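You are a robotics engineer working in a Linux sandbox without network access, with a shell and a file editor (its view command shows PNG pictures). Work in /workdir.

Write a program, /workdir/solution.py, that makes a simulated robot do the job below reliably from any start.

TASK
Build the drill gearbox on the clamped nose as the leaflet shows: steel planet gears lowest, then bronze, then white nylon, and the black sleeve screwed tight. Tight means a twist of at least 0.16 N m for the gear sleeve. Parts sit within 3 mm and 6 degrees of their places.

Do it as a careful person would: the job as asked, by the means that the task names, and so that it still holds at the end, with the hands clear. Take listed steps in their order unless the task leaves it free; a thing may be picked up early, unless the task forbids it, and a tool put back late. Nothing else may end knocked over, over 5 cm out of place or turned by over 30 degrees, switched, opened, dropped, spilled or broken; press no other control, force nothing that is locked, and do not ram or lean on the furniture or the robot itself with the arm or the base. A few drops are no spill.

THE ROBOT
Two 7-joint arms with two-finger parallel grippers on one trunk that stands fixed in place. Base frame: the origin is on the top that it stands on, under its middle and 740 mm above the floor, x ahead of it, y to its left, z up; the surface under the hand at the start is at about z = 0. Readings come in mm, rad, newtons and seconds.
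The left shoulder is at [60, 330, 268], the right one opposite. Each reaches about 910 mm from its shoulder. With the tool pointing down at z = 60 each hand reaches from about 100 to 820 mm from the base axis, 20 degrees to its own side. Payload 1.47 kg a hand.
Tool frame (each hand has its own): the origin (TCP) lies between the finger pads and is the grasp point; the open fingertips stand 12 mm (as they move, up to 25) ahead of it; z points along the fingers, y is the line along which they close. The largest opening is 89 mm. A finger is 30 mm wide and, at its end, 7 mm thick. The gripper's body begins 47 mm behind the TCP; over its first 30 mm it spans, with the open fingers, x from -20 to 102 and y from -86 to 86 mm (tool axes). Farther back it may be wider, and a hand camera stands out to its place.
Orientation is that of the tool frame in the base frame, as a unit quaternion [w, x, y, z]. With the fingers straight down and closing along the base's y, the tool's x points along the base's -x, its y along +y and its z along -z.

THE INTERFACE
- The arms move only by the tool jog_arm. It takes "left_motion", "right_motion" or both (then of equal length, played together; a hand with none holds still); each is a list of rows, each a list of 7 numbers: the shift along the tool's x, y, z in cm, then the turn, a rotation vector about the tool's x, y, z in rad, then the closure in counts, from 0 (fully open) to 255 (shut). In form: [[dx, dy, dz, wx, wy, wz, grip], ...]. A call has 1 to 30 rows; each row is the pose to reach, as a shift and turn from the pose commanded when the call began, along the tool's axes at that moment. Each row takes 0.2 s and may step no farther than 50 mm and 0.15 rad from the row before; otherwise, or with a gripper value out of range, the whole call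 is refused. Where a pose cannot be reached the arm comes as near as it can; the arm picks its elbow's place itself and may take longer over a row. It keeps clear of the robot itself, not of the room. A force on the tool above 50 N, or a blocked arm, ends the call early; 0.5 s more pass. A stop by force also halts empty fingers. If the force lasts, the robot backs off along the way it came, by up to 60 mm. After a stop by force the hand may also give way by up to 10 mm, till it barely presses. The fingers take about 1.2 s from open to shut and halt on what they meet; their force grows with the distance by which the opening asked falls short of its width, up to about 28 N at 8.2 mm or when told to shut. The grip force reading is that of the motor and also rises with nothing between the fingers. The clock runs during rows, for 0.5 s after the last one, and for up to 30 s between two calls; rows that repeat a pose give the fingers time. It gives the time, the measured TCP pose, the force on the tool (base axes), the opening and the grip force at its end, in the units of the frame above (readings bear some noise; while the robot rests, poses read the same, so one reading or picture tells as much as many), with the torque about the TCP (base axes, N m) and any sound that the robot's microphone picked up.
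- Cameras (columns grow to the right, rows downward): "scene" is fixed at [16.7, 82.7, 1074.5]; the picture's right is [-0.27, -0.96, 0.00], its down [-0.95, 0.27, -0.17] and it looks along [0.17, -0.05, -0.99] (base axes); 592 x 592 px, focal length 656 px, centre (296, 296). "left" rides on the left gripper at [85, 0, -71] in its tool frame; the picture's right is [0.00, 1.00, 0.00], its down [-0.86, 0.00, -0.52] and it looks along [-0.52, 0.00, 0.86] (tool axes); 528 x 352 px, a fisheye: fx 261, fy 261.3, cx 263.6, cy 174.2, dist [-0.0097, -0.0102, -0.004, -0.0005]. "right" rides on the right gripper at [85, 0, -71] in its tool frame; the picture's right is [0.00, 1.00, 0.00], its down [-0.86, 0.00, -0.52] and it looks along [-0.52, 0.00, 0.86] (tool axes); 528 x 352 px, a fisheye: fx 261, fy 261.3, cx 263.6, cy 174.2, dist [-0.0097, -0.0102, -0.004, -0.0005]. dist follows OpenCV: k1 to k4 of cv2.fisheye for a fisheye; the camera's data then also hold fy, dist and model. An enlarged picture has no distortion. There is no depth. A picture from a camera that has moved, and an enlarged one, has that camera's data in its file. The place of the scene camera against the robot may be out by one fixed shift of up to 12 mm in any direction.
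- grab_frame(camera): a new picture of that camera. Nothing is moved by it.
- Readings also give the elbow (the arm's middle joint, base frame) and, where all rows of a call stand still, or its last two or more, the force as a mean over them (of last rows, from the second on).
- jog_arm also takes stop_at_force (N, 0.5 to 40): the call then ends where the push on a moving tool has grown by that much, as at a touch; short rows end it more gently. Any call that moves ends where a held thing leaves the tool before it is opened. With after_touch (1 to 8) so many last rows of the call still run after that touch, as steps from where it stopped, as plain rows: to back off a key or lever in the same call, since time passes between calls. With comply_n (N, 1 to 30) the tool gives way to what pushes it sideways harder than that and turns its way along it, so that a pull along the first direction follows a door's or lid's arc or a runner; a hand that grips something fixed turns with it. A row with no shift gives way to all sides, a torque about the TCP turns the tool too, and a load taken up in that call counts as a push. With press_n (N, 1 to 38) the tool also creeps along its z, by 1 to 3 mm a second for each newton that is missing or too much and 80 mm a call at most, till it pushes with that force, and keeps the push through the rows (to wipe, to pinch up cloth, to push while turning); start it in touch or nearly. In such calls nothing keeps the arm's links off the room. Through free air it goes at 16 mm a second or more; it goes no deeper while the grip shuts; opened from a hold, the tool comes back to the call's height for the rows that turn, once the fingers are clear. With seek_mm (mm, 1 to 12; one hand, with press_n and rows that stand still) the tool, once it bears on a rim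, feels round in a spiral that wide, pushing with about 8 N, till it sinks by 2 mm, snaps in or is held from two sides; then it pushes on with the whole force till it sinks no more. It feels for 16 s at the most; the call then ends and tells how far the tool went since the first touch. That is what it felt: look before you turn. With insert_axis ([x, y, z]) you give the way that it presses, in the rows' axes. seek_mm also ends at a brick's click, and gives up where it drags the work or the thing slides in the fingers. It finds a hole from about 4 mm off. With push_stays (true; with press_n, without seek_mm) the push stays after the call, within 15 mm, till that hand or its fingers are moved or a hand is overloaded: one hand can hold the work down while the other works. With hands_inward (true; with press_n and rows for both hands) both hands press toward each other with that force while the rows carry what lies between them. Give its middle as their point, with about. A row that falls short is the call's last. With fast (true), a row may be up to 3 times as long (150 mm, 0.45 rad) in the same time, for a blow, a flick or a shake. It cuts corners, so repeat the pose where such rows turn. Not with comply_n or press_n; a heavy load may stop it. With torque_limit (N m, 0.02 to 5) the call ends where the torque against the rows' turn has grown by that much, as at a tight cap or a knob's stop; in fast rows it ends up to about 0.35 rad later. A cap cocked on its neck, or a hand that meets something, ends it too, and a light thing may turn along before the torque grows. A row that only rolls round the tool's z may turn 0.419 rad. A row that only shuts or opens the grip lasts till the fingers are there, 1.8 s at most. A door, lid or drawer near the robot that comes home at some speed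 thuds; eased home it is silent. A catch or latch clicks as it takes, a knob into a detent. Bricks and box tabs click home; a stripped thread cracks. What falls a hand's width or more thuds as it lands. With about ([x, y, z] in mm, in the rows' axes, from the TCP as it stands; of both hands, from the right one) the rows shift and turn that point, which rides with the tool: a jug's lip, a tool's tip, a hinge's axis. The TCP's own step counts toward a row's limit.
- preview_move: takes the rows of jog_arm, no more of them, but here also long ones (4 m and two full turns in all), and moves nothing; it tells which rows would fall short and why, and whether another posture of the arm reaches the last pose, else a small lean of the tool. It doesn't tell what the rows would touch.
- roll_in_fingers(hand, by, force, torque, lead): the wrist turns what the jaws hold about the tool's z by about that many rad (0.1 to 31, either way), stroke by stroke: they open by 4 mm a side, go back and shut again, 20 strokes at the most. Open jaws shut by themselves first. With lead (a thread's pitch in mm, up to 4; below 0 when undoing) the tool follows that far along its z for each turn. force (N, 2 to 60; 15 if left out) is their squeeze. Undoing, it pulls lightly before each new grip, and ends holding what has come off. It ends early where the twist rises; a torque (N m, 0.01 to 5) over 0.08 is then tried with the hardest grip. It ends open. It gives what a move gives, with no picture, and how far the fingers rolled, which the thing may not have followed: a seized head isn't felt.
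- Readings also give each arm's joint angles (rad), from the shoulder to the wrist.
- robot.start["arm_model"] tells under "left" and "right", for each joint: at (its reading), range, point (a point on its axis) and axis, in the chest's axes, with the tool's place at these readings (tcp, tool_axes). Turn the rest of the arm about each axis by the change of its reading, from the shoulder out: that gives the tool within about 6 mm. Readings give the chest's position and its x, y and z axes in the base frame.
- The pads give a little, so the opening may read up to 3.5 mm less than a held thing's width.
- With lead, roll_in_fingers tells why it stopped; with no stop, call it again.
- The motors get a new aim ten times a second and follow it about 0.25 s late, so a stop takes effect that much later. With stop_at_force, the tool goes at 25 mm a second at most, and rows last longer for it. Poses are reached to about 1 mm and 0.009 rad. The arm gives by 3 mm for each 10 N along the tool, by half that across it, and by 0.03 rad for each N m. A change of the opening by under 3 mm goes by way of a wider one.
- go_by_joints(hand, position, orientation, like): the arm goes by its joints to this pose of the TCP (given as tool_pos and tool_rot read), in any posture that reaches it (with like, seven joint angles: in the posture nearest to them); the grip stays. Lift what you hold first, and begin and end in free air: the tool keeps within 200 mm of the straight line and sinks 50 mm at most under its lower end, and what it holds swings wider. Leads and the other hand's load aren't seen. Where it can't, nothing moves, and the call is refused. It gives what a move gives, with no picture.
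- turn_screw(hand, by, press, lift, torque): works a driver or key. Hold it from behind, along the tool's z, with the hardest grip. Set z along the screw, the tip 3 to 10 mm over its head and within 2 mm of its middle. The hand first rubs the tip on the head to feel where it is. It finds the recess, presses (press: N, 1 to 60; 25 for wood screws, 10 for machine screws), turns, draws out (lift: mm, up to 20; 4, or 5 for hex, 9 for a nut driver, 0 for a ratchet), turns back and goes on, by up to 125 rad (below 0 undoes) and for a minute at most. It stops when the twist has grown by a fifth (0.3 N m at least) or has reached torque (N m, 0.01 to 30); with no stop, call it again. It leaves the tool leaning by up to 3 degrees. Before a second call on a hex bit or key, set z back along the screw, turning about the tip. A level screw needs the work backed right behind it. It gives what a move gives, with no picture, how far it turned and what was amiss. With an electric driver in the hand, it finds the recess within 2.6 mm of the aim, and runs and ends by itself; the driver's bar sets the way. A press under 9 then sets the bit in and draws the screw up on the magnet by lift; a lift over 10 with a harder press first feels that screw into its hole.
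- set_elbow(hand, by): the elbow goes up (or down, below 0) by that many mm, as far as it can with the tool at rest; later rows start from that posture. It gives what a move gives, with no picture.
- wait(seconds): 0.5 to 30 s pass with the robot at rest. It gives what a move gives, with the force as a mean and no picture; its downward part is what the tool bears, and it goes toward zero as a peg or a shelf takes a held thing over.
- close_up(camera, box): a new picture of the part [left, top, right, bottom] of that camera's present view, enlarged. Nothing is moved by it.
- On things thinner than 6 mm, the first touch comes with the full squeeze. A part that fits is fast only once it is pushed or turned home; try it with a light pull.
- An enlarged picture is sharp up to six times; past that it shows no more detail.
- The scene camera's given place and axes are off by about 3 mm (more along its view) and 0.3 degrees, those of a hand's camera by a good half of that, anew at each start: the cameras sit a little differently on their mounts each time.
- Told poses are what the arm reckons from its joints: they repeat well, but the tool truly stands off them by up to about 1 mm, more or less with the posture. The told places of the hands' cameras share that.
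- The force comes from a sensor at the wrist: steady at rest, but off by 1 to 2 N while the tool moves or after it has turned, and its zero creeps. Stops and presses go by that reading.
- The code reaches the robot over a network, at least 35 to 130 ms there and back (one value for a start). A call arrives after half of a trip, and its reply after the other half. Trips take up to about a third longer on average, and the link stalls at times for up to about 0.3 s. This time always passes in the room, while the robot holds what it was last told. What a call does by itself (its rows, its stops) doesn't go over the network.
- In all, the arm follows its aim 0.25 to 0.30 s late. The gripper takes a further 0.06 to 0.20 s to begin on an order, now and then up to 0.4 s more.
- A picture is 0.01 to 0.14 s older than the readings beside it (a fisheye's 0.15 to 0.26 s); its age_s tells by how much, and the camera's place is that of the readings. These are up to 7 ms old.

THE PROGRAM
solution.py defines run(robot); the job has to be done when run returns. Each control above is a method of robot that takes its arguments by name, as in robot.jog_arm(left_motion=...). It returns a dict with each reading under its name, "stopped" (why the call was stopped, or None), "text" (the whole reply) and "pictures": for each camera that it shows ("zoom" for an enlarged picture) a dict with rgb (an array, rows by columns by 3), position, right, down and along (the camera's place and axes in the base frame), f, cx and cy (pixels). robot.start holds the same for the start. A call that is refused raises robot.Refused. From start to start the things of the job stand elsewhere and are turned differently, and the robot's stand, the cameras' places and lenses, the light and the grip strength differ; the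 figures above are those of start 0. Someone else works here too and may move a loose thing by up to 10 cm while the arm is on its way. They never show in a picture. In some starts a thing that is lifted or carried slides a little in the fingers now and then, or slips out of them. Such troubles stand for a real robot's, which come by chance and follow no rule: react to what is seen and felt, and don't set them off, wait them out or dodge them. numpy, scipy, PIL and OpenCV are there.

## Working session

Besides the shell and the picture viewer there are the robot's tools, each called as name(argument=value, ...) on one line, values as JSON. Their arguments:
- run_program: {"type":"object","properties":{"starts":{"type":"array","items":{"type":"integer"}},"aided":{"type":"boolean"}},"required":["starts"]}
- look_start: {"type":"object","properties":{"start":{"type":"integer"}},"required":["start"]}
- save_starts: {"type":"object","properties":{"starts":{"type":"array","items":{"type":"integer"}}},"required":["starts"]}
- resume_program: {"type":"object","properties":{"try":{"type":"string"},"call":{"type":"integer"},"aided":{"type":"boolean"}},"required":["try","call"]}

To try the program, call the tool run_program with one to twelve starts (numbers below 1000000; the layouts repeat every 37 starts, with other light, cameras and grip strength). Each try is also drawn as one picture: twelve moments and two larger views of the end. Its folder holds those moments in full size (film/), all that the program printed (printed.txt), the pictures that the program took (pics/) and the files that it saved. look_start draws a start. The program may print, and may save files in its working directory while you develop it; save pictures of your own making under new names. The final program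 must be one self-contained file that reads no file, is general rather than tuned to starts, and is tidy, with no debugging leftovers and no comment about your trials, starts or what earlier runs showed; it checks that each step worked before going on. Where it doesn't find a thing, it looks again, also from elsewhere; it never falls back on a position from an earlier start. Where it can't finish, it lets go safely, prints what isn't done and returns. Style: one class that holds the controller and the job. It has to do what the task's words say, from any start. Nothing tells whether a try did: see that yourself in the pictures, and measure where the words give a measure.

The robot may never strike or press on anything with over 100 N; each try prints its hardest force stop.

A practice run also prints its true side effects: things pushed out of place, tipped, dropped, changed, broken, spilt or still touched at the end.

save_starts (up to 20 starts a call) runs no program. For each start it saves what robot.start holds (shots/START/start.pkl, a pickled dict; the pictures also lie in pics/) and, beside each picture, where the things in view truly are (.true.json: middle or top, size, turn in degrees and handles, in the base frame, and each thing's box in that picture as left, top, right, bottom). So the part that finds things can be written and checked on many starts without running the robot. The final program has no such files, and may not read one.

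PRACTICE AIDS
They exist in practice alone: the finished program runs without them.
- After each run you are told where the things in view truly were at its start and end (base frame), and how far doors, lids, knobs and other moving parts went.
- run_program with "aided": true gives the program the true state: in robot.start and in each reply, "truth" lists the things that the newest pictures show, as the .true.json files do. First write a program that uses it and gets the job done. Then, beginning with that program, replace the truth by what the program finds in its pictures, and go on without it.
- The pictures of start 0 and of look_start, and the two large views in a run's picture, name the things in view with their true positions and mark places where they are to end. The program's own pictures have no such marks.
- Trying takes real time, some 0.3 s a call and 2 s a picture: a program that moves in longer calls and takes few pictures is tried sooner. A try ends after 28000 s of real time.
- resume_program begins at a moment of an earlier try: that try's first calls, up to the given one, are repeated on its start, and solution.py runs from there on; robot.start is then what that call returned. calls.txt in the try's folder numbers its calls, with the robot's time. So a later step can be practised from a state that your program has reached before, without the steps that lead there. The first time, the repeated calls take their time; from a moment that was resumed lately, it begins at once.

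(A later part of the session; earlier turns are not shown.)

```bash
cd /workdir; cat src/6_controller.py src/7_planner.py
```

```text
# ---------------------------------------------------------------- the controller and the job

class GearboxBuilder:
    def __init__(self, robot):
        self.robot = robot
        self.readings = robot.start
        self.arms = {hand: arm_model(robot.start, hand) for hand in HANDS}
        self.order = {hand: closure(robot.start[f"{hand}_gripper_width"]) for hand in HANDS}
        self.mount = {hand: np.zeros(3) for hand in HANDS}
        self.offset = {hand: np.zeros(3) for hand in HANDS}
        self.load = {hand: None for hand in HANDS}
        self.parked = {hand: self.links(hand) for hand in HANDS}
        self.commanded = {hand: self.tool(hand) for hand in HANDS}
        self.working = set(HANDS)
        self.things = []
        self.floor = ABOVE_ALL
        self.sides = [-np.inf, np.inf]
        self.nose = self.clamp = self.mat = None
        self.bearing = 0
        self.traces = []
        self.steps = list(STEPS)

    # ------------------------------------------------------------ readings

    def call(self, control, **arguments):
        try:
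            reply = getattr(self.robot, control)(**arguments)
        except self.robot.Refused as refusal:
            self.commanded = {hand: self.tool(hand) for hand in HANDS}
            raise Setback(f"a call was refused ({refusal})") from refusal
        if "left_tool_pos" in reply:
            self.readings = reply
        return reply

    def tool(self, hand):
        w, x, y, z = self.readings[f"{hand}_tool_rot"]
        return frame(self.readings[f"{hand}_tool_pos"] - self.offset[hand], Rotation.from_quat([x, y, z, w]).as_rotvec())

    def joints(self, hand):
        return solve(self.arms[hand], self.tool(hand), self.readings[f"{hand}_joint angles"])[0][0]

    def links(self, hand):
        return limbs(self.arms[hand], np.array([self.readings[f"{hand}_joint angles"]]))[0]

    def opening(self, hand):
        return self.readings[f"{hand}_gripper_width"]

    # ------------------------------------------------------------ clearance

    def room(self, hand, points, skip=()):
        """How far points are from the bench's things and from the robot's fixed parts and other arm."""
        flat = points.reshape(-1, 3)
        gap = np.minimum(FAR_SIDE - flat[:, 0], 60)
        bodies = [(thing.shape, thing.pose, 0) for thing in self.things if not among(thing, skip)]
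        bodies += [(ARM_FOOT, frame(arm.points[0] * [1, 1, 0]), BODY_MARGIN + 6 * (side == hand)) for side, arm in self.arms.items()]
        bodies += [(TRUNK, frame(), 4)]
        for shape, pose, margin in bodies:
            near = length(flat - apply(pose, shape.middle)) < shape.size + margin + 25
            if near.any():
                gap[near] = np.minimum(gap[near], distance(shape, pose, flat[near]) - margin)
        high = flat[:, 2] > 70
        if high.any():
            gap[high] = np.minimum(gap[high], self.room_aloft(hand, flat[high]))
        return gap.reshape(points.shape[:-1])

    def room_aloft(self, hand, points):
        """How far points are from the other arm, parked, and from the camera pole."""
        balls = self.parked[other_than(hand)]
        return np.minimum(cdist(points, balls).min(1) - 103, cdist(points, POLE).min(1) - 22) - BODY_MARGIN

    def arm_room(self, hand, joints):
        """For rows of joint angles: how far the arm's links keep off the other arm and the pole."""
        balls = limbs(self.arms[hand], joints)
        return self.room_aloft(hand, balls.reshape(-1, 3)).reshape(len(joints), -1).min(1) - 42

    def clearance(self, hand, poses, points, skip=()):
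        """For each tool pose: how near these points of the tool frame come to anything but the bench.

        What stands to the sides of the job's things isn't known, so the hand stays high there.
        """
        poses = np.reshape(poses, (-1, 4, 4))
        points = points @ poses[:, :3, :3].transpose(0, 2, 1) + poses[:, None, :3, 3]
        within = np.minimum(points[..., 1] - self.sides[0], self.sides[1] - points[..., 1])
        return np.minimum(self.room(hand, points, skip), np.maximum(within, points[..., 2] - 200)).min(1)

    # ------------------------------------------------------------ motion

    def rows(self, hand, poses):
        steps = inverse(self.commanded[hand]) @ np.array(poses)
        return np.column_stack([steps[:, :3, 3] / 10, turn_of(steps), np.full(len(steps), self.order[hand])]).tolist()

    def follow(self, hand, poses, rest=0, **guards):
        """Takes the tool through poses, and holds the last for some rows. Tells why it stopped, if it did."""
        poses = list(poses) + list(poses[-1:]) * rest
        while poses:
            batch, poses = poses[:30], poses[30:]
            reply = self.call("jog_arm", **{f"{hand}_motion": self.rows(hand, batch)}, **guards)
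            short = SHORT in reply["text"] and not alike(self.tool(hand), batch[-1], 2, 0.02)
            stopped = reply["stopped"] or (SHORT if short else None)
            self.commanded[hand] = self.tool(hand) if stopped else batch[-1]
            if stopped:
                return stopped
        return None

    def move(self, hand, goal, step=30, rest=2, **guards):
        return self.follow(hand, between(self.commanded[hand], goal, step), rest, **guards)

    def grip(self, hand, width):
        self.order[hand] = closure(width)
        self.call("jog_arm", **{f"{hand}_motion": [[0, 0, 0, 0, 0, 0, self.order[hand]]]})

    def way_to(self, hand, goal, width=0, jams=()):
        """Tool poses that lead through free air to a goal and round the places of jams, or None.
        But for its ends, the way stays above the floor."""
        arm, load = self.arms[hand], self.load[hand]
        points = gripper(round(max(width, self.opening(hand)))).coarse
        if load:
            points = np.vstack([points, apply(load.in_hand, load.shape.skin)])
        ends, postures = np.array([self.tool(hand), goal]), np.array([self.joints(hand), solve(arm, goal)[0][0]])
        gaps, lows = self.clearance(hand, ends, points) - 1, lowest(ends, points) - 2
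        arm_gap = min(self.arm_room(hand, postures).min() - 3, 0)

        def free(joints, margin):
            poses = forward(arm, joints)[0]
            apart = poses[:, None, :3, 3] - ends[:, :3, 3]
            gap = np.minimum((gaps + 0.07 * length(apart)).min(1), margin)
            low = np.minimum((lows + np.maximum(length(apart[..., :2]) - 30, 0)).min(1), self.floor)
            clear = (self.clearance(hand, poses, points) > gap) & (lowest(poses, points) > low) & (self.arm_room(hand, joints) > arm_gap)
            for jam in jams:
                clear &= length(poses[:, :3, 3] - jam) > min(70, 0.8 * length(ends[:, :3, 3] - jam).min())
            return clear

        corners = postures if free(glide(postures, 0.4), WAY_MARGIN).all() else None
        for margin in (WAY_MARGIN, 5, 1.5):
            if corners is None:
                corners = shortest_way(np.vstack([postures, stations(arm, ends, postures)]), partial(free, margin=margin))
        if corners is None:
            return None
        poses = forward(arm, glide(corners, 0.15))[0]
        pace = np.clip(self.clearance(hand, poses[1:], points) / WAY_MARGIN, 0.3, 1)
        steps = np.maximum(length(np.diff(poses[:, :3, 3], axis=0)) / 36, length(turn_of(poses[1:] @ inverse(poses[:-1]))) / 0.115)
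        rows = np.unique(np.floor(np.append(0, np.cumsum(steps / pace))), return_index=True)[1][1:]
        return [*poses[rows], goal]

    def jam_on(self, hand, way):
        """Where on a way the arm would fall short, or None."""
        way = way[::-(len(way) // 30 + 1)][::-1]
        rows = np.array(self.rows(hand, way))
        for before, turn in zip(rows[:, 3:6], rows[1:, 3:6]):
            turn -= 2 * np.pi * unit(turn) * (length(turn - before) > np.pi)
        text = self.call("preview_move", **{f"{hand}_motion": rows.tolist()})["text"]
        for row, shift, turn in re.findall(r"row (\d+): [^;]*; short by ([\d.]+) mm and ([\d.]+) rad", text):
            if float(shift) > 2.5 or float(turn) > 0.03:
                return way[int(row) - 1][:3, 3]
        return None

    def go(self, hand, goal, width=None):
        """Goes through free air to a pose, setting the opening on the way. Where the arm falls short, it backs off."""
        jams = []
        for _ in range(5):
            way = self.way_to(hand, goal, width or 0, jams)
            if way is None:
                break
            jam = self.jam_on(hand, way)
            if jam is None:
                if width is not None:
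                    self.order[hand] = closure(width)
                stopped = self.follow(hand, way, rest=3)
                if not stopped and alike(self.tool(hand), goal, 2.5, 0.03):
                    return
                if stopped not in (None, SHORT):
                    raise Setback(f"the hand was stopped on its way ({stopped})")
                jam = self.tool(hand)[:3, 3]
                self.move(hand, way[max(length(np.array(way)[:, :3, 3] - jam).argmin() - 2, 0)])
            elif length(jam - goal[:3, 3]) < 5:
                break
            jams.append(jam)
        raise Setback("there is no free way for the hand")

    def park(self, hand):
        if hand in self.working:
            self.go(hand, parking(self.arms[hand]))
            self.parked[hand] = self.links(hand)
            self.working.discard(hand)

    def travel(self, hand, goal, width=None):
        """Parks the other arm, then goes to a pose."""
        self.park(other_than(hand))
        self.working.add(hand)
        self.go(hand, goal, width)

    def effort(self, hand, joints):
        """What it costs to reach rows of joint angles: the way there, and being near a joint's end."""
        way = np.abs(joints - self.readings[f"{hand}_joint angles"])[:, [0, 6]] @ [0.1, 0.06]
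        cramped = np.maximum(joints[:, 3] - 2.95, 0) + np.maximum(0.9 - joints[:, 3], 0) + np.maximum(np.abs(joints[:, 6]) - 2.3, 0)
        return way + cramped + 0.1 * (hand not in self.working)

    # ------------------------------------------------------------ pictures

    def picture(self, hand, point, radius):
        """An enlarged picture of the ball with this radius round a point."""
        lens = self.robot.start["pictures"][hand]
        right, down, along = apply(inverse(self.tool(hand) @ CAMERA), point)
        off_axis = np.arctan2(np.hypot(right, down), along)
        middle = [lens["cx"], lens["cy"]] + lens["f"] * off_axis * unit(np.array([right, down]))
        half = np.clip(lens["f"] * np.arctan2(radius, length([right, down, along])), 44, 170)
        middle = np.clip(middle, half, np.array(lens["rgb"].shape[1::-1]) - half)
        reply = self.call("close_up", camera=hand, box=[*(middle - half).tolist(), *(middle + half).tolist()])
        tool = self.tool(hand)
        view = make_view(reply["pictures"]["zoom"], tool, tool[:3, :3] @ self.mount[hand] - self.offset[hand], self.opening(hand))
        view.links = np.vstack([self.links(hand)[:-12], self.links(other_than(hand))])
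        return view

    def shows(self, view, points, things=(), margin=7):
        """Which points a view shows, with neither the robot nor these things before them."""
        seen = in_picture(view, project(view, points), 8)
        bodies = [(view.hand, view.tool, 3), (TRUNK, frame(), 7), *((thing.shape, thing.pose, margin) for thing in things)]
        for shape, pose, grown in bodies + [(ARM_FOOT, frame(arm.points[0] * [1, 1, 0]), 5) for arm in self.arms.values()]:
            seen[seen] = ~hidden(shape, pose, points[seen], view.eye, -grown)
        for balls, radius in ((view.links, 65), (POLE, 26)):
            rays = unit(points[seen] - view.eye)
            along = np.maximum(rays @ (balls - view.eye).T, 0)
            seen[seen] = (length(balls - view.eye) ** 2 - along ** 2).min(1) > radius ** 2
        return seen

    def blockers(self, point, skip=()):
        """The shapes and poses of the things that may hide what is at a point."""
        return [(thing.shape, thing.pose) for thing in self.things if not among(thing, skip)
                and length(apply(thing.pose, thing.shape.middle) - point) < thing.shape.size + 90]

    def look(self, point, radius, away, slant, hands=HANDS, bearing=None):
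        """Takes a picture of a point from so far away, slanting by about so much from the vertical."""
        turn, slants = (grid.ravel() for grid in np.meshgrid(compass(24), np.arange(0, 1.1, 0.15)))
        tools = frame(point) @ spin(Z, turn) @ spin(Y, slants) @ frame(Z * away) @ spin(Y, -0.27) @ spin(X, np.pi) @ frame(-CAMERA[:3, 3])
        choices, tries = [], 3
        for hand in hands:
            joints, reached = solve(self.arms[hand], tools)
            across = -point[1] * np.sign(self.arms[hand].points[0, 1])
            costs = 2 * np.abs(slants - slant) + self.effort(hand, joints) + max(across - 60, 0) / 150
            if bearing is not None:
                costs += np.abs(wrap(turn - bearing))
            choices += [(costs[k], hand, k, joints[k]) for k in np.flatnonzero(reached)]
        for _, hand, k, joints in sorted(choices, key=lambda choice: choice[0]):
            sight = point + unit(apply(tools[k], CAMERA[:3, 3]) - point) * np.arange(45, away, 10)[:, None]
            if (self.clearance(hand, tools[k], gripper(89).coarse)[0] > 20 and self.arm_room(hand, joints[None])[0] > 0
                    and lowest(tools[k], gripper(89).corners) > self.floor and self.room(hand, sight).min() > 0):
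                try:
                    self.travel(hand, tools[k], 89)
                    return self.picture(hand, point, radius)
                except Setback:
                    tries -= 1
                    if not tries:
                        break
        return None

    def calibrate(self, hand):
        """Finds how the camera sits on its mount from looks all round the nose. Returns how far off this arm has the nose."""
        rows, seen = [], []
        outward = np.angle((self.nose.pose[:3, 3] - self.arms[hand].points[0]) @ [1, 1j, 0])
        for bearing in (-1.9, 0, 1.9):
            view = self.look(apply(self.nose.pose, Z * 55), 36, 165, 0.45, [hand], outward + bearing)
            if view:
                pose, support = locate(view, self.nose.shape, [self.nose.pose], spread(9, 1), [4, 4, 4, 0.003, 0.003, 0.01])
                if support > 0.5:
                    rows.append(np.hstack([np.eye(3)[:, :2], -view.tool[:3, :3]]))
                    seen.append(pose[:3, 3] - self.nose.pose[:3, 3])
        if not rows:
            raise Setback("the nose isn't where it was seen")
        rows, seen = np.vstack(rows), np.concatenate(seen)
        found = np.linalg.solve(rows.T @ rows + np.diag([0, 0, 0.02, 0.02, 0.02]), rows.T @ seen)
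        self.mount[hand] += found[2:]
        return np.array([*found[:2], 0])


    # ------------------------------------------------------------ planning

    def placement(self, hand, shape, in_hand, targets):
< truncated lines 278-354 >
...              continue
            if key not in placements:
                placements[key] = self.placement(hand, shape, inverse(holds[hold[k]]), targets)
            if placements[key]:
                grasp.cost += costs[k] + self.effort(hand, joints[None])[0] + placements[key].cost
                best = grasp if best is None or grasp.cost < best.cost else best
        return best

    def tried(self, thing, tool, hand):
        """For each grasp of a thing that failed: whether this one is much the same."""
        return [hand == used and length(turn_of(inverse(failed) @ tool)) < 0.2 for used, failed in thing.failures]

    def try_grasp(self, hand, thing, tool, joints):
        """A grasp at this tool pose with the best opening and its cost, or None if something is in the way."""
        shape = thing.shape
        if self.clearance(hand, tool, gripper(round(shape.width + 5)).coarse, [thing])[0] < 0.8:
            return None
        back = 30 + fingertip(shape.width) - apply(inverse(tool) @ thing.pose, shape.skin)[:, 2].min()
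        way = tool @ frame(np.outer([0, 0.15, 0.3, 0.5, 0.75, 1], -Z * back))
        closed = gripper(round(shape.width))
        squeezed = self.clearance(hand, tool, closed.skin, [thing])[0]
        carried = apply(inverse(tool) @ thing.pose, shape.skin)
        best = None
        for gap, cost in ((4.5, 0), (2.5, 0.35)):
            opened = gripper(round(shape.width + 2 * gap))
            room = min(self.clearance(hand, way[:2], opened.skin, [thing]).min(), squeezed + 1.5,
                       self.clearance(hand, way[2:], opened.coarse, [thing]).min())
            cost += 0.12 * max(6 - room, 0) + 0.4 * max(2 - room, 0)
            if room > 0.8 and (best is None or cost < best.cost):
                best = SimpleNamespace(cost=cost, hand=hand, tool=tool, standoff=way[-1], opening=shape.width + 2 * gap)
        if best is None or distance(gripper(round(best.opening)), np.eye(4), carried).min() < 0.5:
            return None
        lifted = frame(Z * LIFT) @ way[:4]
        eye = apply(way[-1], CAMERA[:3, 3])
        unseen = np.any([hidden(*other, apply(thing.pose, shape.skin[::5]), eye, 0) for other in self.blockers(tool[:3, 3], [thing])] or [[0]], 0)
        best.cost += 2 * max(unseen.mean() - 0.25, 0)
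        fits = (self.clearance(hand, lifted, carried, [thing]).min() > -1 and unseen.mean() < 0.7
                and self.clearance(hand, lifted, closed.coarse, [thing]).min() > 0.5
                and solve(self.arms[hand], way[-1], joints)[1][0] and self.arm_room(hand, joints[None])[0] > 0)
        return best if fits else None

    # ------------------------------------------------------------ picking

    def holds(self, hand, shape):
        return -4 < self.opening(hand) - shape.width < 2.5

    def refit(self, hand, thing, reach):
        """Looks closely at a loose thing and corrects its pose. Tells whether it is there."""
        shape = thing.shape
        middle = apply(thing.pose, shape.middle)
        view = self.picture(hand, middle, shape.size + reach)
        blockers = self.blockers(middle, [thing])
        pose, support = locate(view, shape, [thing.pose], spread(reach, 1), [4, 4, 3, 0.08, 0.08, 0.3], blockers)
        resting = self.rest(view, shape, pose)
        level = abs(pose[2, 2]) > 0.998
        flat = spin(X, np.pi * (pose[2, 2] < 0))
        resting = moved(resting, [0, 0, 0], leaning(pose, flat) * level, apply(resting, shape.middle))
        doubt = [4, 4, 0.1, 0.004, 0.004, 0.3] if level else [4, 4, 0.4, 0.05, 0.05, 0.3]
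        resting, borne = refine([view], looks(shape, pose)[0], resting, doubt, (0.8, 0.5, 0.3), blockers)
        if apply(pose - resting, shape.middle)[2] < 3 or borne > support - 0.1:
            pose, support = resting, borne
        LOG('refit', thing.kind, P6(thing.pose), '->', P6(pose), '%.2f' % support)
        if support < SEEN:
            return False
        thing.pose = pose
        if thing.kind == "gear":
            self.note_shade(view, thing, pose)
        return True

    def inspect(self, grasp, thing):
        """Corrects the poses of a thing and of the loose ones that a grasp comes near. Tells whether it is there."""
        if not self.refit(grasp.hand, thing, 9):
            return False
        fingers = apply(grasp.tool, gripper(round(grasp.opening)).coarse)
        for other in self.loose():
            if other is not thing and distance(other.shape, other.pose, fingers).min() < 5:
                self.refit(grasp.hand, other, 4)
        return True

    def look_ahead(self, grasp, thing):
        """Looks round a thing from above all parts, since things may have been moved. Tells whether any was."""
        hand = gripper(round(grasp.opening))
        rise = frame(np.outer(np.linspace(0, max(self.floor + 3 - lowest(grasp.standoff, hand.corners), 0), 5), Z)) @ grasp.standoff
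        free = np.cumprod(self.clearance(grasp.hand, rise[1:], hand.coarse) > 6).sum()
        self.travel(grasp.hand, rise[free], grasp.opening)
        before = list(self.things)
        view = self.picture(grasp.hand, apply(thing.pose, thing.shape.middle), 100)
        self.strike_off([view])
        self.recognise([view], COUNTS, 0.8)
        return [*map(id, before)] != [*map(id, self.things)]

    def approach(self, thing, targets):
        """Takes a hand to a thing and looks at it. Returns a grasp from there that serves a target, or None."""
        grasp = self.plan(thing, targets)
        for visit in range(5):
            if grasp is None:
                return None
            looked = None
            try:
                if visit or not self.look_ahead(grasp, thing):
                    self.travel(grasp.hand, grasp.standoff, grasp.opening)
                    looked = grasp
            except Setback:
                thing.failures.append((grasp.hand, grasp.tool))
                raise
            if not among(thing, self.things) or looked and not self.inspect(looked, thing):
                self.forget(thing)
                raise Setback(f"the {thing.kind} isn't where it was")
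            grasp = self.plan(thing, targets)
            if grasp and looked and grasp.hand == looked.hand and (visit > 2 or alike(looked.standoff, grasp.standoff, 25, 0.3)):
                return grasp
        raise Setback(f"the {thing.kind} looks different each time")

    def pick(self, thing, grasp):
        """Grips a thing and lifts it clear."""
        hand, shape = grasp.hand, thing.shape
        self.order[hand] = closure(grasp.opening)
        if not alike(self.tool(hand), grasp.standoff, 6, 0.06):
            self.go(hand, grasp.standoff)
        above = grasp.tool @ frame(-Z * (length((grasp.standoff - grasp.tool)[:3, 3]) - 24))
        self.move(hand, above, rest=1)
        self.move(hand, grasp.tool @ frame(Z * shape.dip), step=5, rest=1, stop_at_force=6)
        if apply(inverse(grasp.tool), self.tool(hand)[:3, 3])[2] > -1.5:
            self.grip(hand, -1)
        if self.order[hand] < 255 or not self.holds(hand, shape):
            thing.failures.append((hand, grasp.tool))
            self.grip(hand, grasp.opening)
            self.move(hand, grasp.standoff)
            raise Setback(f"the fingers didn't close on the {thing.kind}")
        thing.in_hand = inverse(self.tool(hand)) @ thing.pose
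        thing.in_hand[1, 3] -= apply(thing.in_hand, Z * shape.hold)[1]
        self.forget(thing)
        self.load[hand] = thing
        lifted = moved(self.tool(hand), Z * LIFT)
        away = moved(grasp.standoff, Z * LIFT)
        self.follow(hand, between(self.tool(hand), lifted, 6) + between(lifted, away, 15))
        self.check_load(hand)

    def forget(self, thing):
        self.traces += [thing.pose[:3, 3]] * among(thing, self.things)
        self.things = [other for other in self.things if other is not thing]

    def check_load(self, hand):
        if not self.holds(hand, self.load[hand].shape):
            raise Setback(f"the {self.load[hand].kind} slipped out")

    def measure_load(self, hand, view):
        """Corrects where the held thing sits in the fingers from a view. Returns by how far it was out."""
        thing = self.load[hand]
        shape, axes = thing.shape, view.tool[:3, :3]
        expected = view.tool @ thing.in_hand
        pivot = apply(expected, Z * shape.hold)
        near = spread(3, 0.6, axes[:, 0], axes[:, 1])
        pose, support = locate(view, shape, [expected], near, [2, 2, 0.3, 0.03, 0.06, 0.3], basis=axes)
        if support < 0.65:
            wide = np.array([across * axes[:, 1] + down * axes[:, 2] for across in (-1, 0, 1) for down in np.arange(-14, 14.1, 0.7)])
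            guesses = [moved(expected, [0, 0, 0], axes[:, 1] * swing, pivot) for swing in (0, -0.1, 0.1, -0.2, 0.2, -0.35, 0.35, -0.5, 0.5)]
            slid, better = locate(view, shape, guesses, wide, [3, 1, 5, 0.05, 0.3, 0.3], basis=axes)
            if better > support:
                pose, support = slid, better
        if support < SEEN:
            raise Setback(f"the {thing.kind} can't be made out in the fingers")
        thing.in_hand = inverse(view.tool) @ pose
        LOG('held', thing.kind, P6(thing.in_hand), '%.2f' % support)
        return pose

    # ------------------------------------------------------------ setting down

    def aim(self, hand, target):
        """Measures the held part and its seat in one picture. Returns the tool's pose with the part home."""
        thing = self.load[hand]
        shape = thing.shape
        held = self.tool(hand) @ thing.in_hand
        points = np.vstack([apply(held, shape.skin), target.landmarks])
        middle = (points.min(0) + points.max(0)) / 2
        view = self.picture(hand, middle, length(points - middle).max() * 0.9 + 4)
        held = self.measure_load(hand, view)
        self.sight(view, target.base, [(shape, held)])
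        return moved(view.tool, apply(target.base.pose, target.local) - held[:3, 3], leaning(held, frame()), held[:3, 3])

    def sight(self, view, base, blockers):
        """Corrects the pose of a seated part from a view. Tells whether it was made out."""
        gears = [thing for thing in self.things if thing.base is base and thing.kind == "gear"]
        shape, guesses = base.shape, [base.pose]
        if shape.folds == 3:
            top = plate_top(shape)
            pins = [PINS[length(apply(base.pose, PINS + Z * top) - gear.pose[:3, 3]).argmin()] for gear in gears]
            shape = make_shape([*shape.solids, *(tube(7.5, top, top + 9, hole=2.7, at=pin, edges="T") for pin in pins)])
            guesses = base.pose @ spin(Z, np.arange(-0.3, 0.31, 0.03))
        blockers = blockers + self.blockers(base.pose[:3, 3], [base, self.clamp, *gears])
        pose, support = locate(view, shape, guesses, spread(3, 0.6), [1.5, 1.5, 0.1, 0.003, 0.003, 0.3], blockers)
        LOG('sight', base.kind, P6(pose), '%.2f' % support)
        if support > SEEN:
            self.carry_along(base, moved(pose, Z * (base.pose - pose)[2, 3], leaning(pose, frame())))
        return support > SEEN

    def carry_along(self, base, pose):
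        """Takes a seated part to a new pose, and the gears on its pins with it."""
        for thing in self.things:
            if thing.base is base and thing.kind == "gear":
                thing.pose = pose @ inverse(base.pose) @ thing.pose
        base.pose = pose

    def insert(self, hand, targets):
        """Takes the held part to a seat and into it. Returns that target, also if the part slips out right over it."""
        thing = self.load[hand]
        way = self.placement(hand, thing.shape, thing.in_hand, targets)
        if way is None:
            raise Setback(f"the {thing.kind} can't be seated as it is held")
        try:
            self.travel(hand, moved(way.tool, Z * way.target.hover))
            self.lower(hand, way)
        except Setback:
            if self.holds(hand, thing.shape) or length((self.tool(hand) - way.tool)[:2, 3]) > 15:
                raise
        return way.target

    def lower(self, hand, way):
        """Lowers the held part onto its seat till it is in far enough."""
        thing, target = self.load[hand], way.target
        shape = thing.shape
        for across, along in MISSES:
            self.check_load(hand)
            home = self.aim(hand, target)
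            home = moved(home, across * home[:3, 1] + along * unit(np.cross(home[:3, 1], Z)))
            poised = moved(home, Z * (shape.entry + shape.dip + 2.5))
            self.move(hand, poised, step=10, rest=1)
            self.move(hand, moved(home, Z * way.release), step=1.5 if shape.entry < 12 else 3, rest=1, stop_at_force=12)
            self.check_load(hand)
            height = (self.tool(hand) - home)[2, 3]
            LOG('insert', thing.kind, 'release', way.release, 'height %.2f' % height, P6(thing.in_hand))
            if height < max(shape.enough, way.release + 1):
                return
            self.move(hand, moved(home, Z * target.hover), step=10, rest=3)
        raise Setback(f"the {thing.kind} doesn't go in")

    def let_go(self, hand):
        """Opens the fingers, at first so little that they guide the thing as it settles, and takes them up and away."""
        thing, self.load[hand] = self.load[hand], None
        thing.pose = self.tool(hand) @ thing.in_hand
        self.things.append(thing)
        for slack in (1.8, LET_GO):
            self.grip(hand, thing.shape.width + slack)
        self.move(hand, moved(self.tool(hand), Z * (25 + apply(thing.pose, thing.shape.skin)[:, 2].max()
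                                                    - apply(thing.pose, Z * thing.shape.hold)[2])), step=12, rest=3)
        return thing

    def seats(self, kind, base):
        """The free seats for a kind of part on a seated one."""
        shape = SHAPES[kind]
        places = [Z * SEAT_LEVELS[kind]]
        if kind == "gear":
            top = plate_top(base.shape)
            taken = [thing.pose[:3, 3] for thing in self.things if thing.base is base]
            places = [pin + Z * top for pin in PINS if all(length(apply(base.pose, pin + Z * top) - at) > 10 for at in taken)]
        elif kind == "carrier":
            places = [Z * plate_top(base.shape)]
        rim = apply(base.pose, base.shape.skin[base.shape.skin[:, 2] > base.shape.skin[:, 2].max() - 13])
        lowest_release = {"gear": 2.5, "carrier": 1, "spindle": 2, "washer": 2, "sleeve": 2}.get(kind, -2)
        skip = [thing for thing in self.things if thing.kind == {"sleeve": "motor", "washer": "ring"}.get(kind)]
        return [SimpleNamespace(base=base, local=place, place=apply(base.pose, place), tilts=[0], cost=0, slack=0, skip=skip,
                                on_pin=kind == "gear", landmarks=rim, hover=shape.entry + HOVER[kind],
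                                releases=np.linspace(lowest_release, max(shape.enough - 0.5, lowest_release), 8), haste=0.5 / shape.enough)
                for place in places]
```

```bash
cd /workdir; sed -n 1,90p src/7_planner.py; cat src/9_job.py
```

```text
    # ------------------------------------------------------------ planning

    def placement(self, hand, shape, in_hand, targets):
        """The best way to set a part, held so, onto one of some targets; None if there is none.

        The tool's pose in it is that with the part right home; it is let go by release above that.
        """
        upright = inverse(in_hand)
        hinge = unit(upright[:3, 1] * [1, 1, 0])
        opened = gripper(round(shape.width + LET_GO))
        choices = []
        for target, tilt in ((target, tilt) for target in targets for tilt in target.tilts):
            tools = spin(Z, compass(24)) @ spin(hinge, tilt) @ upright
            parts = tools[0] @ in_hand
            tools[:, :3, 3] += target.place - Z * lowest(parts, shape.skin)
            if tilt_of(tools[0]) < np.pi - MOST_LEAN:
                continue
            joints, reached = solve(self.arms[hand], tools)
            costs = 0.8 * (np.pi - tilt_of(tools[0])) + 0.3 * abs(tilt) + self.effort(hand, joints) + target.cost
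            costs += 0.25 * (tools[:, :2, 0] @ unit(target.place - self.nose.pose[:3, 3] * [1, 1, 0] - Z * target.place[2])[:2] + 1) * target.on_pin
            choices += [(costs[k], tools[k], joints[k], target) for k in np.flatnonzero(reached)]
        best = None
        for cost, tool, joints, target in sorted(choices, key=lambda choice: choice[0]):
            if best and cost >= best.cost:
                break
            releases = np.array(target.releases, float)
            raised = frame(np.outer(releases, Z)) @ tool
            gaps = np.minimum(self.clearance(hand, raised, opened.skin, target.skip), lowest(raised, opened.corners))
            totals = cost + target.haste * (releases - releases[0]) + 0.15 * np.maximum(2.5 - gaps, 0) + 100 * (gaps < 0.6)
            k = totals.argmin()
            above = frame(np.outer([0.5, 1], Z) * target.hover) @ tool
            if (totals[k] < (best.cost if best else 100) and self.clearance(hand, above, opened.coarse).min() > 2
                    and solve(self.arms[hand], above, joints)[1].all() and self.arm_room(hand, joints[None])[0] > 0):
                best = SimpleNamespace(cost=totals[k], tool=tool, release=releases[k], target=target)
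        return best

    def plan(self, thing, targets):
        """The best grasp of a thing with which it can be set onto one of the targets, or None.

        Either face of a gear on its edge may become its top.
        """
        poses, grasps = [thing.pose], []
        if looks(thing.shape, thing.pose)[0] is GEAR_ON_EDGE:
            poses.append(thing.pose @ frame(2 * thing.shape.middle, X * np.pi))
        for thing.pose in poses:
            grasps.append(self.best_grasp(thing, targets))
        which = np.argmin([grasp.cost if grasp else np.inf for grasp in grasps])
        thing.pose = poses[which]
        return grasps[which]

    def best_grasp(self, thing, targets):
        """The grasp of a thing that costs least together with setting it onto one of the targets, or None."""
        shape, axis = thing.shape, thing.pose[:3, 2]
        level = unit(np.cross(Z, axis) if abs(axis[2]) < 0.997 else np.cross(axis, X))
        base = thing.pose.copy()
        base[:3, :2] = np.column_stack([np.cross(level, axis), level])
        lean, side = (grid.ravel() for grid in np.meshgrid(wrap(compass(24)), [0, -6, 6, -8.5, 8.5, -11.5, 11.5]))
        pad = np.outer(side, X) + Z * (fingertip(shape.width) - shape.bite)
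        holds = frame(Z * shape.hold) @ spin(Y, lean) @ spin(X, np.pi) @ frame(-pad)
        tools = (base @ spin(Z, compass(24))[:, None] @ holds).reshape(-1, 4, 4)
        hold = np.arange(len(tools)) % len(holds)
        closed = gripper(round(shape.width))
        slant, skew, floor = np.pi - tilt_of(tools), np.abs(tools[:, 2, 1]), lowest(tools, closed.corners)
        costs = 0.6 * slant + 2 * skew + (0.004 * side ** 2 / shape.width * 14)[hold] + 0.15 * np.maximum(2.5 - floor, 0)
        order = np.flatnonzero((slant < MOST_LEAN) & (skew < 0.55) & (floor > 0.9))
        placements, choices = {}, []
        for hand in HANDS if len(order) else ():
            joints, reached = solve(self.arms[hand], tools[order])
            totals = costs[order] + self.effort(hand, joints) + 0.8 * np.maximum(np.abs(lean[hold[order]]) - targets[0].slack, 0)
            choices += [(totals[k], hand, order[k], joints[k]) for k in np.flatnonzero(reached)]
        best = None
        for bound, hand, k, joints in sorted(choices, key=lambda choice: choice[0]):
            if best and bound >= best.cost - 0.25:
                break
            key = hand, hold[k]
            if placements.get(key, True) is None or any(self.tried(thing, tools[k], hand)):
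                continue
            grasp = self.try_grasp(hand, thing, tools[k], joints)
            if grasp is None:
                continue
            if key not in placements:
                placements[key] = self.placement(hand, shape, inverse(holds[hold[k]]), targets)
            if placements[key]:
                grasp.cost += costs[k] + self.effort(hand, joints[None])[0] + placements[key].cost
                best = grasp if best is None or grasp.cost < best.cost else best
        return best

    def tried(self, thing, tool, hand):
        """For each grasp of a thing that failed: whether this one is much the same."""
        return [hand == used and length(turn_of(inverse(failed) @ tool)) < 0.2 for used, failed in thing.failures]
    def spots(self, thing, tilts):
        """For each arm, the freest place on the mat to set a thing down, at one of some tilts."""
        taken = ~self.mat
        for level in (5, 30):
            taken |= self.room("left", BENCH + Z * level, [thing]) < 1
        free = np.minimum(ndimage.distance_transform_edt(~taken) * CELL, 100)
        free -= np.maximum(np.abs(BENCH[..., 1] - np.mean(self.sides)) + 150 - np.ptp(self.sides) / 2, 0)
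        free -= 0.05 * length(BENCH - self.nose.pose[:3, 3]) + np.maximum(60 - length(BENCH - thing.pose[:3, 3]), 0)
        targets = []
        for arm in self.arms.values():
            merit = free - 0.3 * np.maximum(np.abs(length(BENCH - arm.points[0] * [1, 1, 0]) - 330) - 70, 0)
            targets.append(SimpleNamespace(place=BENCH.reshape(-1, 3)[merit.argmax()], tilts=sorted({*tilts, *np.negative(tilts)}),
                                           cost=(100 - merit.max()) / 100, slack=max(tilts), skip=[thing], on_pin=False,
                                           hover=30, releases=[0, 2, 4, 7], haste=0.1))
        return targets

    def put_down(self, hand, targets):
        """Sets the held thing down on the mat. Where it is left to tip over, it has to be found again."""
        thing = self.load[hand]
        way = self.placement(hand, thing.shape, thing.in_hand, targets)
        if way is None:
            raise Setback(f"there is no place to set the {thing.kind} down")
        self.travel(hand, moved(way.tool, Z * way.target.hover))
        self.check_load(hand)
        self.move(hand, moved(way.tool, Z * (way.release or -2)), step=3, rest=1, stop_at_force=4)
        self.let_go(hand)
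        thing.failures, thing.moves = [], thing.moves + 1
        if min(abs(tilt_of(thing.pose) - tilt_of(poses[0])) for poses in rests(thing.kind)) > 0.15:
            self.forget(thing)

    def set_aside(self, thing):
        """Moves a thing to a free place, nearer to upright if that can be done. Tells whether it could be gripped."""
        lying = [(tilt,) for tilt, _ in RESTS.get(thing.kind, []) if tilt_of(thing.pose) > 2 > tilt > 1][:1]
        for tilts in (TIPS_UPRIGHT.get(thing.kind, (0,)), *lying, (tilt_of(thing.pose),)):
            targets = self.spots(thing, tilts)
            grasp = self.approach(thing, targets)
            if grasp:
                self.pick(thing, grasp)
                self.put_down(grasp.hand, targets)
                return True
        return False

    def make_way(self, thing):
        """Moves a thing that can't be gripped for its seat, or else the nearest loose thing that can be moved.
        Where none can, they are all made out anew."""
        points = apply(thing.pose, thing.shape.skin)
        gaps = [(distance(other.shape, other.pose, points).min(), other) for other in self.loose()
                if other is not thing and other.kind != "washer"]
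        near = [other for gap, other in sorted(gaps, key=lambda pair: pair[0] - pair[1].shape.size) if gap < 60]
        if not any(self.set_aside(other) for other in [thing, *near]):
            if not thing.failures:
                self.bearing += 2.4
                view = self.look(apply(thing.pose, thing.shape.middle), 100, 260, 0.45, bearing=self.bearing)
                if view:
                    for other in [thing, *near]:
                        self.forget(other)
                    self.examine([view])
                raise Setback(f"the {thing.kind} can't be reached")
            thing.failures = []

    # ------------------------------------------------------------ the job

    def seat_of(self, thing, target):
        """The pose in which a part comes to rest in a seat."""
        return frame(apply(target.base.pose, target.local) + Z * THREAD * (thing.kind == "sleeve"))

    def settle(self, thing, seats, play):
        """Notes a part as seated if it lies in one of some seats, but for some play. Tells whether it does."""
        for target in seats:
            seat, pose = self.seat_of(thing, target), thing.pose
            if length(apply(pose - seat, thing.shape.middle)) < play and tilt_of(pose) < 0.07:
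                thing.pose, thing.base = moved(pose, Z * (seat - pose)[2, 3], leaning(pose, frame())), target.base
        return thing.base is not None

    def seated(self, hand, thing, target):
        """Looks whether a part that was let go sits in its seat, and notes where it is."""
        shape, seat = WASHER_HOLE if thing.kind == "washer" else thing.shape, self.seat_of(thing, target)
        points = np.vstack([apply(seat, thing.shape.skin), target.landmarks])
        middle = (points.min(0) + points.max(0)) / 2
        view = self.picture(hand, middle, length(points - middle).max() + 4)
        blockers = self.blockers(seat[:3, 3], [thing, self.clamp])
        pose, support = locate(view, shape, [seat], spread(4, 0.7), [3, 3, 0.1, 0.02, 0.02, 0.3], blockers)
        if thing.kind == "gear":
            thing.pose, thing.base = seat, target.base
            self.sight(view, target.base, [])
        LOG('VERIFY', thing.kind, P6(pose), 'seat', P6(self.seat_of(thing, target)), 'off %.2f' % length(apply(pose - self.seat_of(thing, target), shape.middle)), '%.2f' % support)
        thing.pose, thing.base = pose, None
        if support > SEEN and self.settle(thing, [target], 1.5):
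            return True
        higher = frame(np.outer(np.arange(0, shape.entry + 6, 2), Z)) @ seat
        pose, _ = best_match(view, looks(shape, seat)[1], higher, spread(3, 1), 0.7, [*blockers, (view.hand, view.tool)])
        thing.pose, support = locate(view, shape, [pose], spread(12, 1), [3, 3, 3, 0.15, 0.15, 0.3], blockers)
        LOG('NOT SEATED?', P6(thing.pose), '%.2f' % support)
        if support < SEEN:
            self.forget(thing)
        return support > SEEN and self.settle(thing, [target], 2)

    def base_for(self, kind):
        """The seated part that the next one goes onto."""
        stack = [self.nose, *(thing for thing in self.things if thing.base is not None)]
        under = {"gear": ("spindle", "carrier"), "carrier": ("spindle", "carrier"), "washer": ("ring",), "motor": ("ring",)}
        return [thing for thing in stack if thing.kind in under.get(kind, ("nose",))][-1]

    def fit(self, kind, metal):
        """One try at seating a part. Tells whether it sits."""
        self.search(kind, metal)
        seats = self.seats(kind, self.base_for(kind))
        things = sorted(self.loose(kind, metal), key=lambda thing: tilt_of(thing.pose).round(1) + len(thing.failures) - thing.pose[2, 3] / 10)
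        if not things:
            raise Setback(f"no {kind} is to be found")
        for thing in things:
            grasp = self.approach(thing, seats)
            if not among(thing, self.loose(kind, metal)):
                return False
            if self.settle(thing, seats, 2):
                return True
            if grasp:
                self.pick(thing, grasp)
                target = self.insert(grasp.hand, seats)
                self.let_go(grasp.hand)
                return self.seated(grasp.hand, thing, target)
        self.make_way(things[0])
        return False

    def recover(self):
        """Frees the hands after a setback: what is still held goes down on the mat, what fell has to be found."""
        for hand, thing in self.load.items():
            if thing and self.holds(hand, thing.shape):
                self.put_down(hand, self.spots(thing, (0, tilt_of(thing.pose))))
            elif thing:
                self.load[hand] = None
                self.traces.append((self.traces[-1] + self.tool(hand)[:3, 3]) / 2)
                self.traces.append(self.tool(hand)[:3, 3])

    def persist(self, action, *arguments):
        """Repeats an action till it tells that it is done."""
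        for _ in range(12):
            try:
                self.recover()
                if action(*arguments):
                    return
            except Setback as setback:
                print(f"Trying again: {setback}.")
                LOG('SETBACK', setback)
        raise Setback("too many tries failed")

    def tighten(self):
        """One try at screwing the sleeve down. Tells whether it is tight."""
        sleeve, motor = (next(thing for thing in self.things if thing.kind == kind) for kind in ("sleeve", "motor"))
        shape = sleeve.shape
        level = sleeve.pose[2, 3] + shape.solids[1].top + fingertip(shape.width) - 7
        tools = frame([*sleeve.pose[:2, 3], level]) @ spin(Z, compass(24)) @ spin(X, np.pi)
        choices = []
        for hand in HANDS:
            joints, reached = solve(self.arms[hand], tools)
            costs = self.effort(hand, joints) + np.abs(joints[:, 6] + 0.8) + np.abs(joints[:, 3] - 2.2)
            choices += [(costs[k], hand, k) for k in np.flatnonzero(reached)]
        _, hand, k = min(choices)
        self.travel(hand, moved(tools[k], Z * 30), shape.width + 10)
        view = self.picture(hand, apply(sleeve.pose, shape.middle), shape.size + 6)
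        pose, support = locate(view, shape, [sleeve.pose], spread(3, 0.7), [2, 2, 0.1, 0.01, 0.01, 0.3], [(motor.shape, motor.pose)])
        goal = moved(tools[k], (pose - sleeve.pose)[:3, 3] * [1, 1, 0] * (support > SEEN))
        if self.move(hand, goal, step=5, stop_at_force=8):
            self.move(hand, moved(goal, Z * 30))
            raise Setback("the fingers don't pass over the sleeve")
        rolled, tight = 0, False
        while rolled < 45 and not tight:
            reply = self.call("roll_in_fingers", hand=hand, by=24, force=15, torque=TIGHT, lead=1.5)
            LOG(reply["text"].split("chest axes")[1].split("\n")[1:])
            rolled += 24
            tight = "rose to the torque" in reply["text"]
        self.commanded[hand] = self.tool(hand)
        self.grip(hand, shape.width + 14)
        self.move(hand, moved(self.tool(hand), Z * 45), step=15, rest=3)
        view = self.picture(hand, apply(sleeve.pose, shape.middle), shape.size + 6)
        home = moved(sleeve.pose, Z * (self.seats("sleeve", self.nose)[0].place - sleeve.pose[:3, 3])[2])
        pose, support = locate(view, shape, [home], spread(3, 0.7), [0.3, 0.3, 4, 0.01, 0.01, 0.3], [(motor.shape, motor.pose)])
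        LOG('TIGHT', tight, P6(pose), '%.2f' % support)
        return tight and (support < SEEN or (pose - home)[2, 3] < 2)

    def withdraw(self, hand):
        """Parks a hand. What it still holds is first lowered till it rests, and let go."""
        if self.load[hand]:
            self.move(hand, moved(self.tool(hand), -Z * self.tool(hand)[2, 3]), step=4, stop_at_force=4)
            self.let_go(hand)
        self.park(hand)

    def build(self):
        """Does the job, or as much of it as can be done, and leaves the hands empty and clear."""
        try:
            self.survey()
            while self.steps:
                self.persist(self.fit, *self.steps[0])
                self.steps.pop(0)
            self.persist(self.tighten)
            print("The gearbox is built and its sleeve is tight.")
        except Setback as setback:
            left = [" ".join(filter(None, step[::-1])) for step in self.steps] + ["tightening the sleeve"]
            print(f"Not done ({setback}): {', '.join(left)}.")
        for action in (self.recover, *(partial(self.withdraw, hand) for hand in HANDS)):
            try:
                action()
            except Setback as setback:
                print(f"The hands aren't clear: {setback}.")


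def run(robot):
    GearboxBuilder(robot).build()
```

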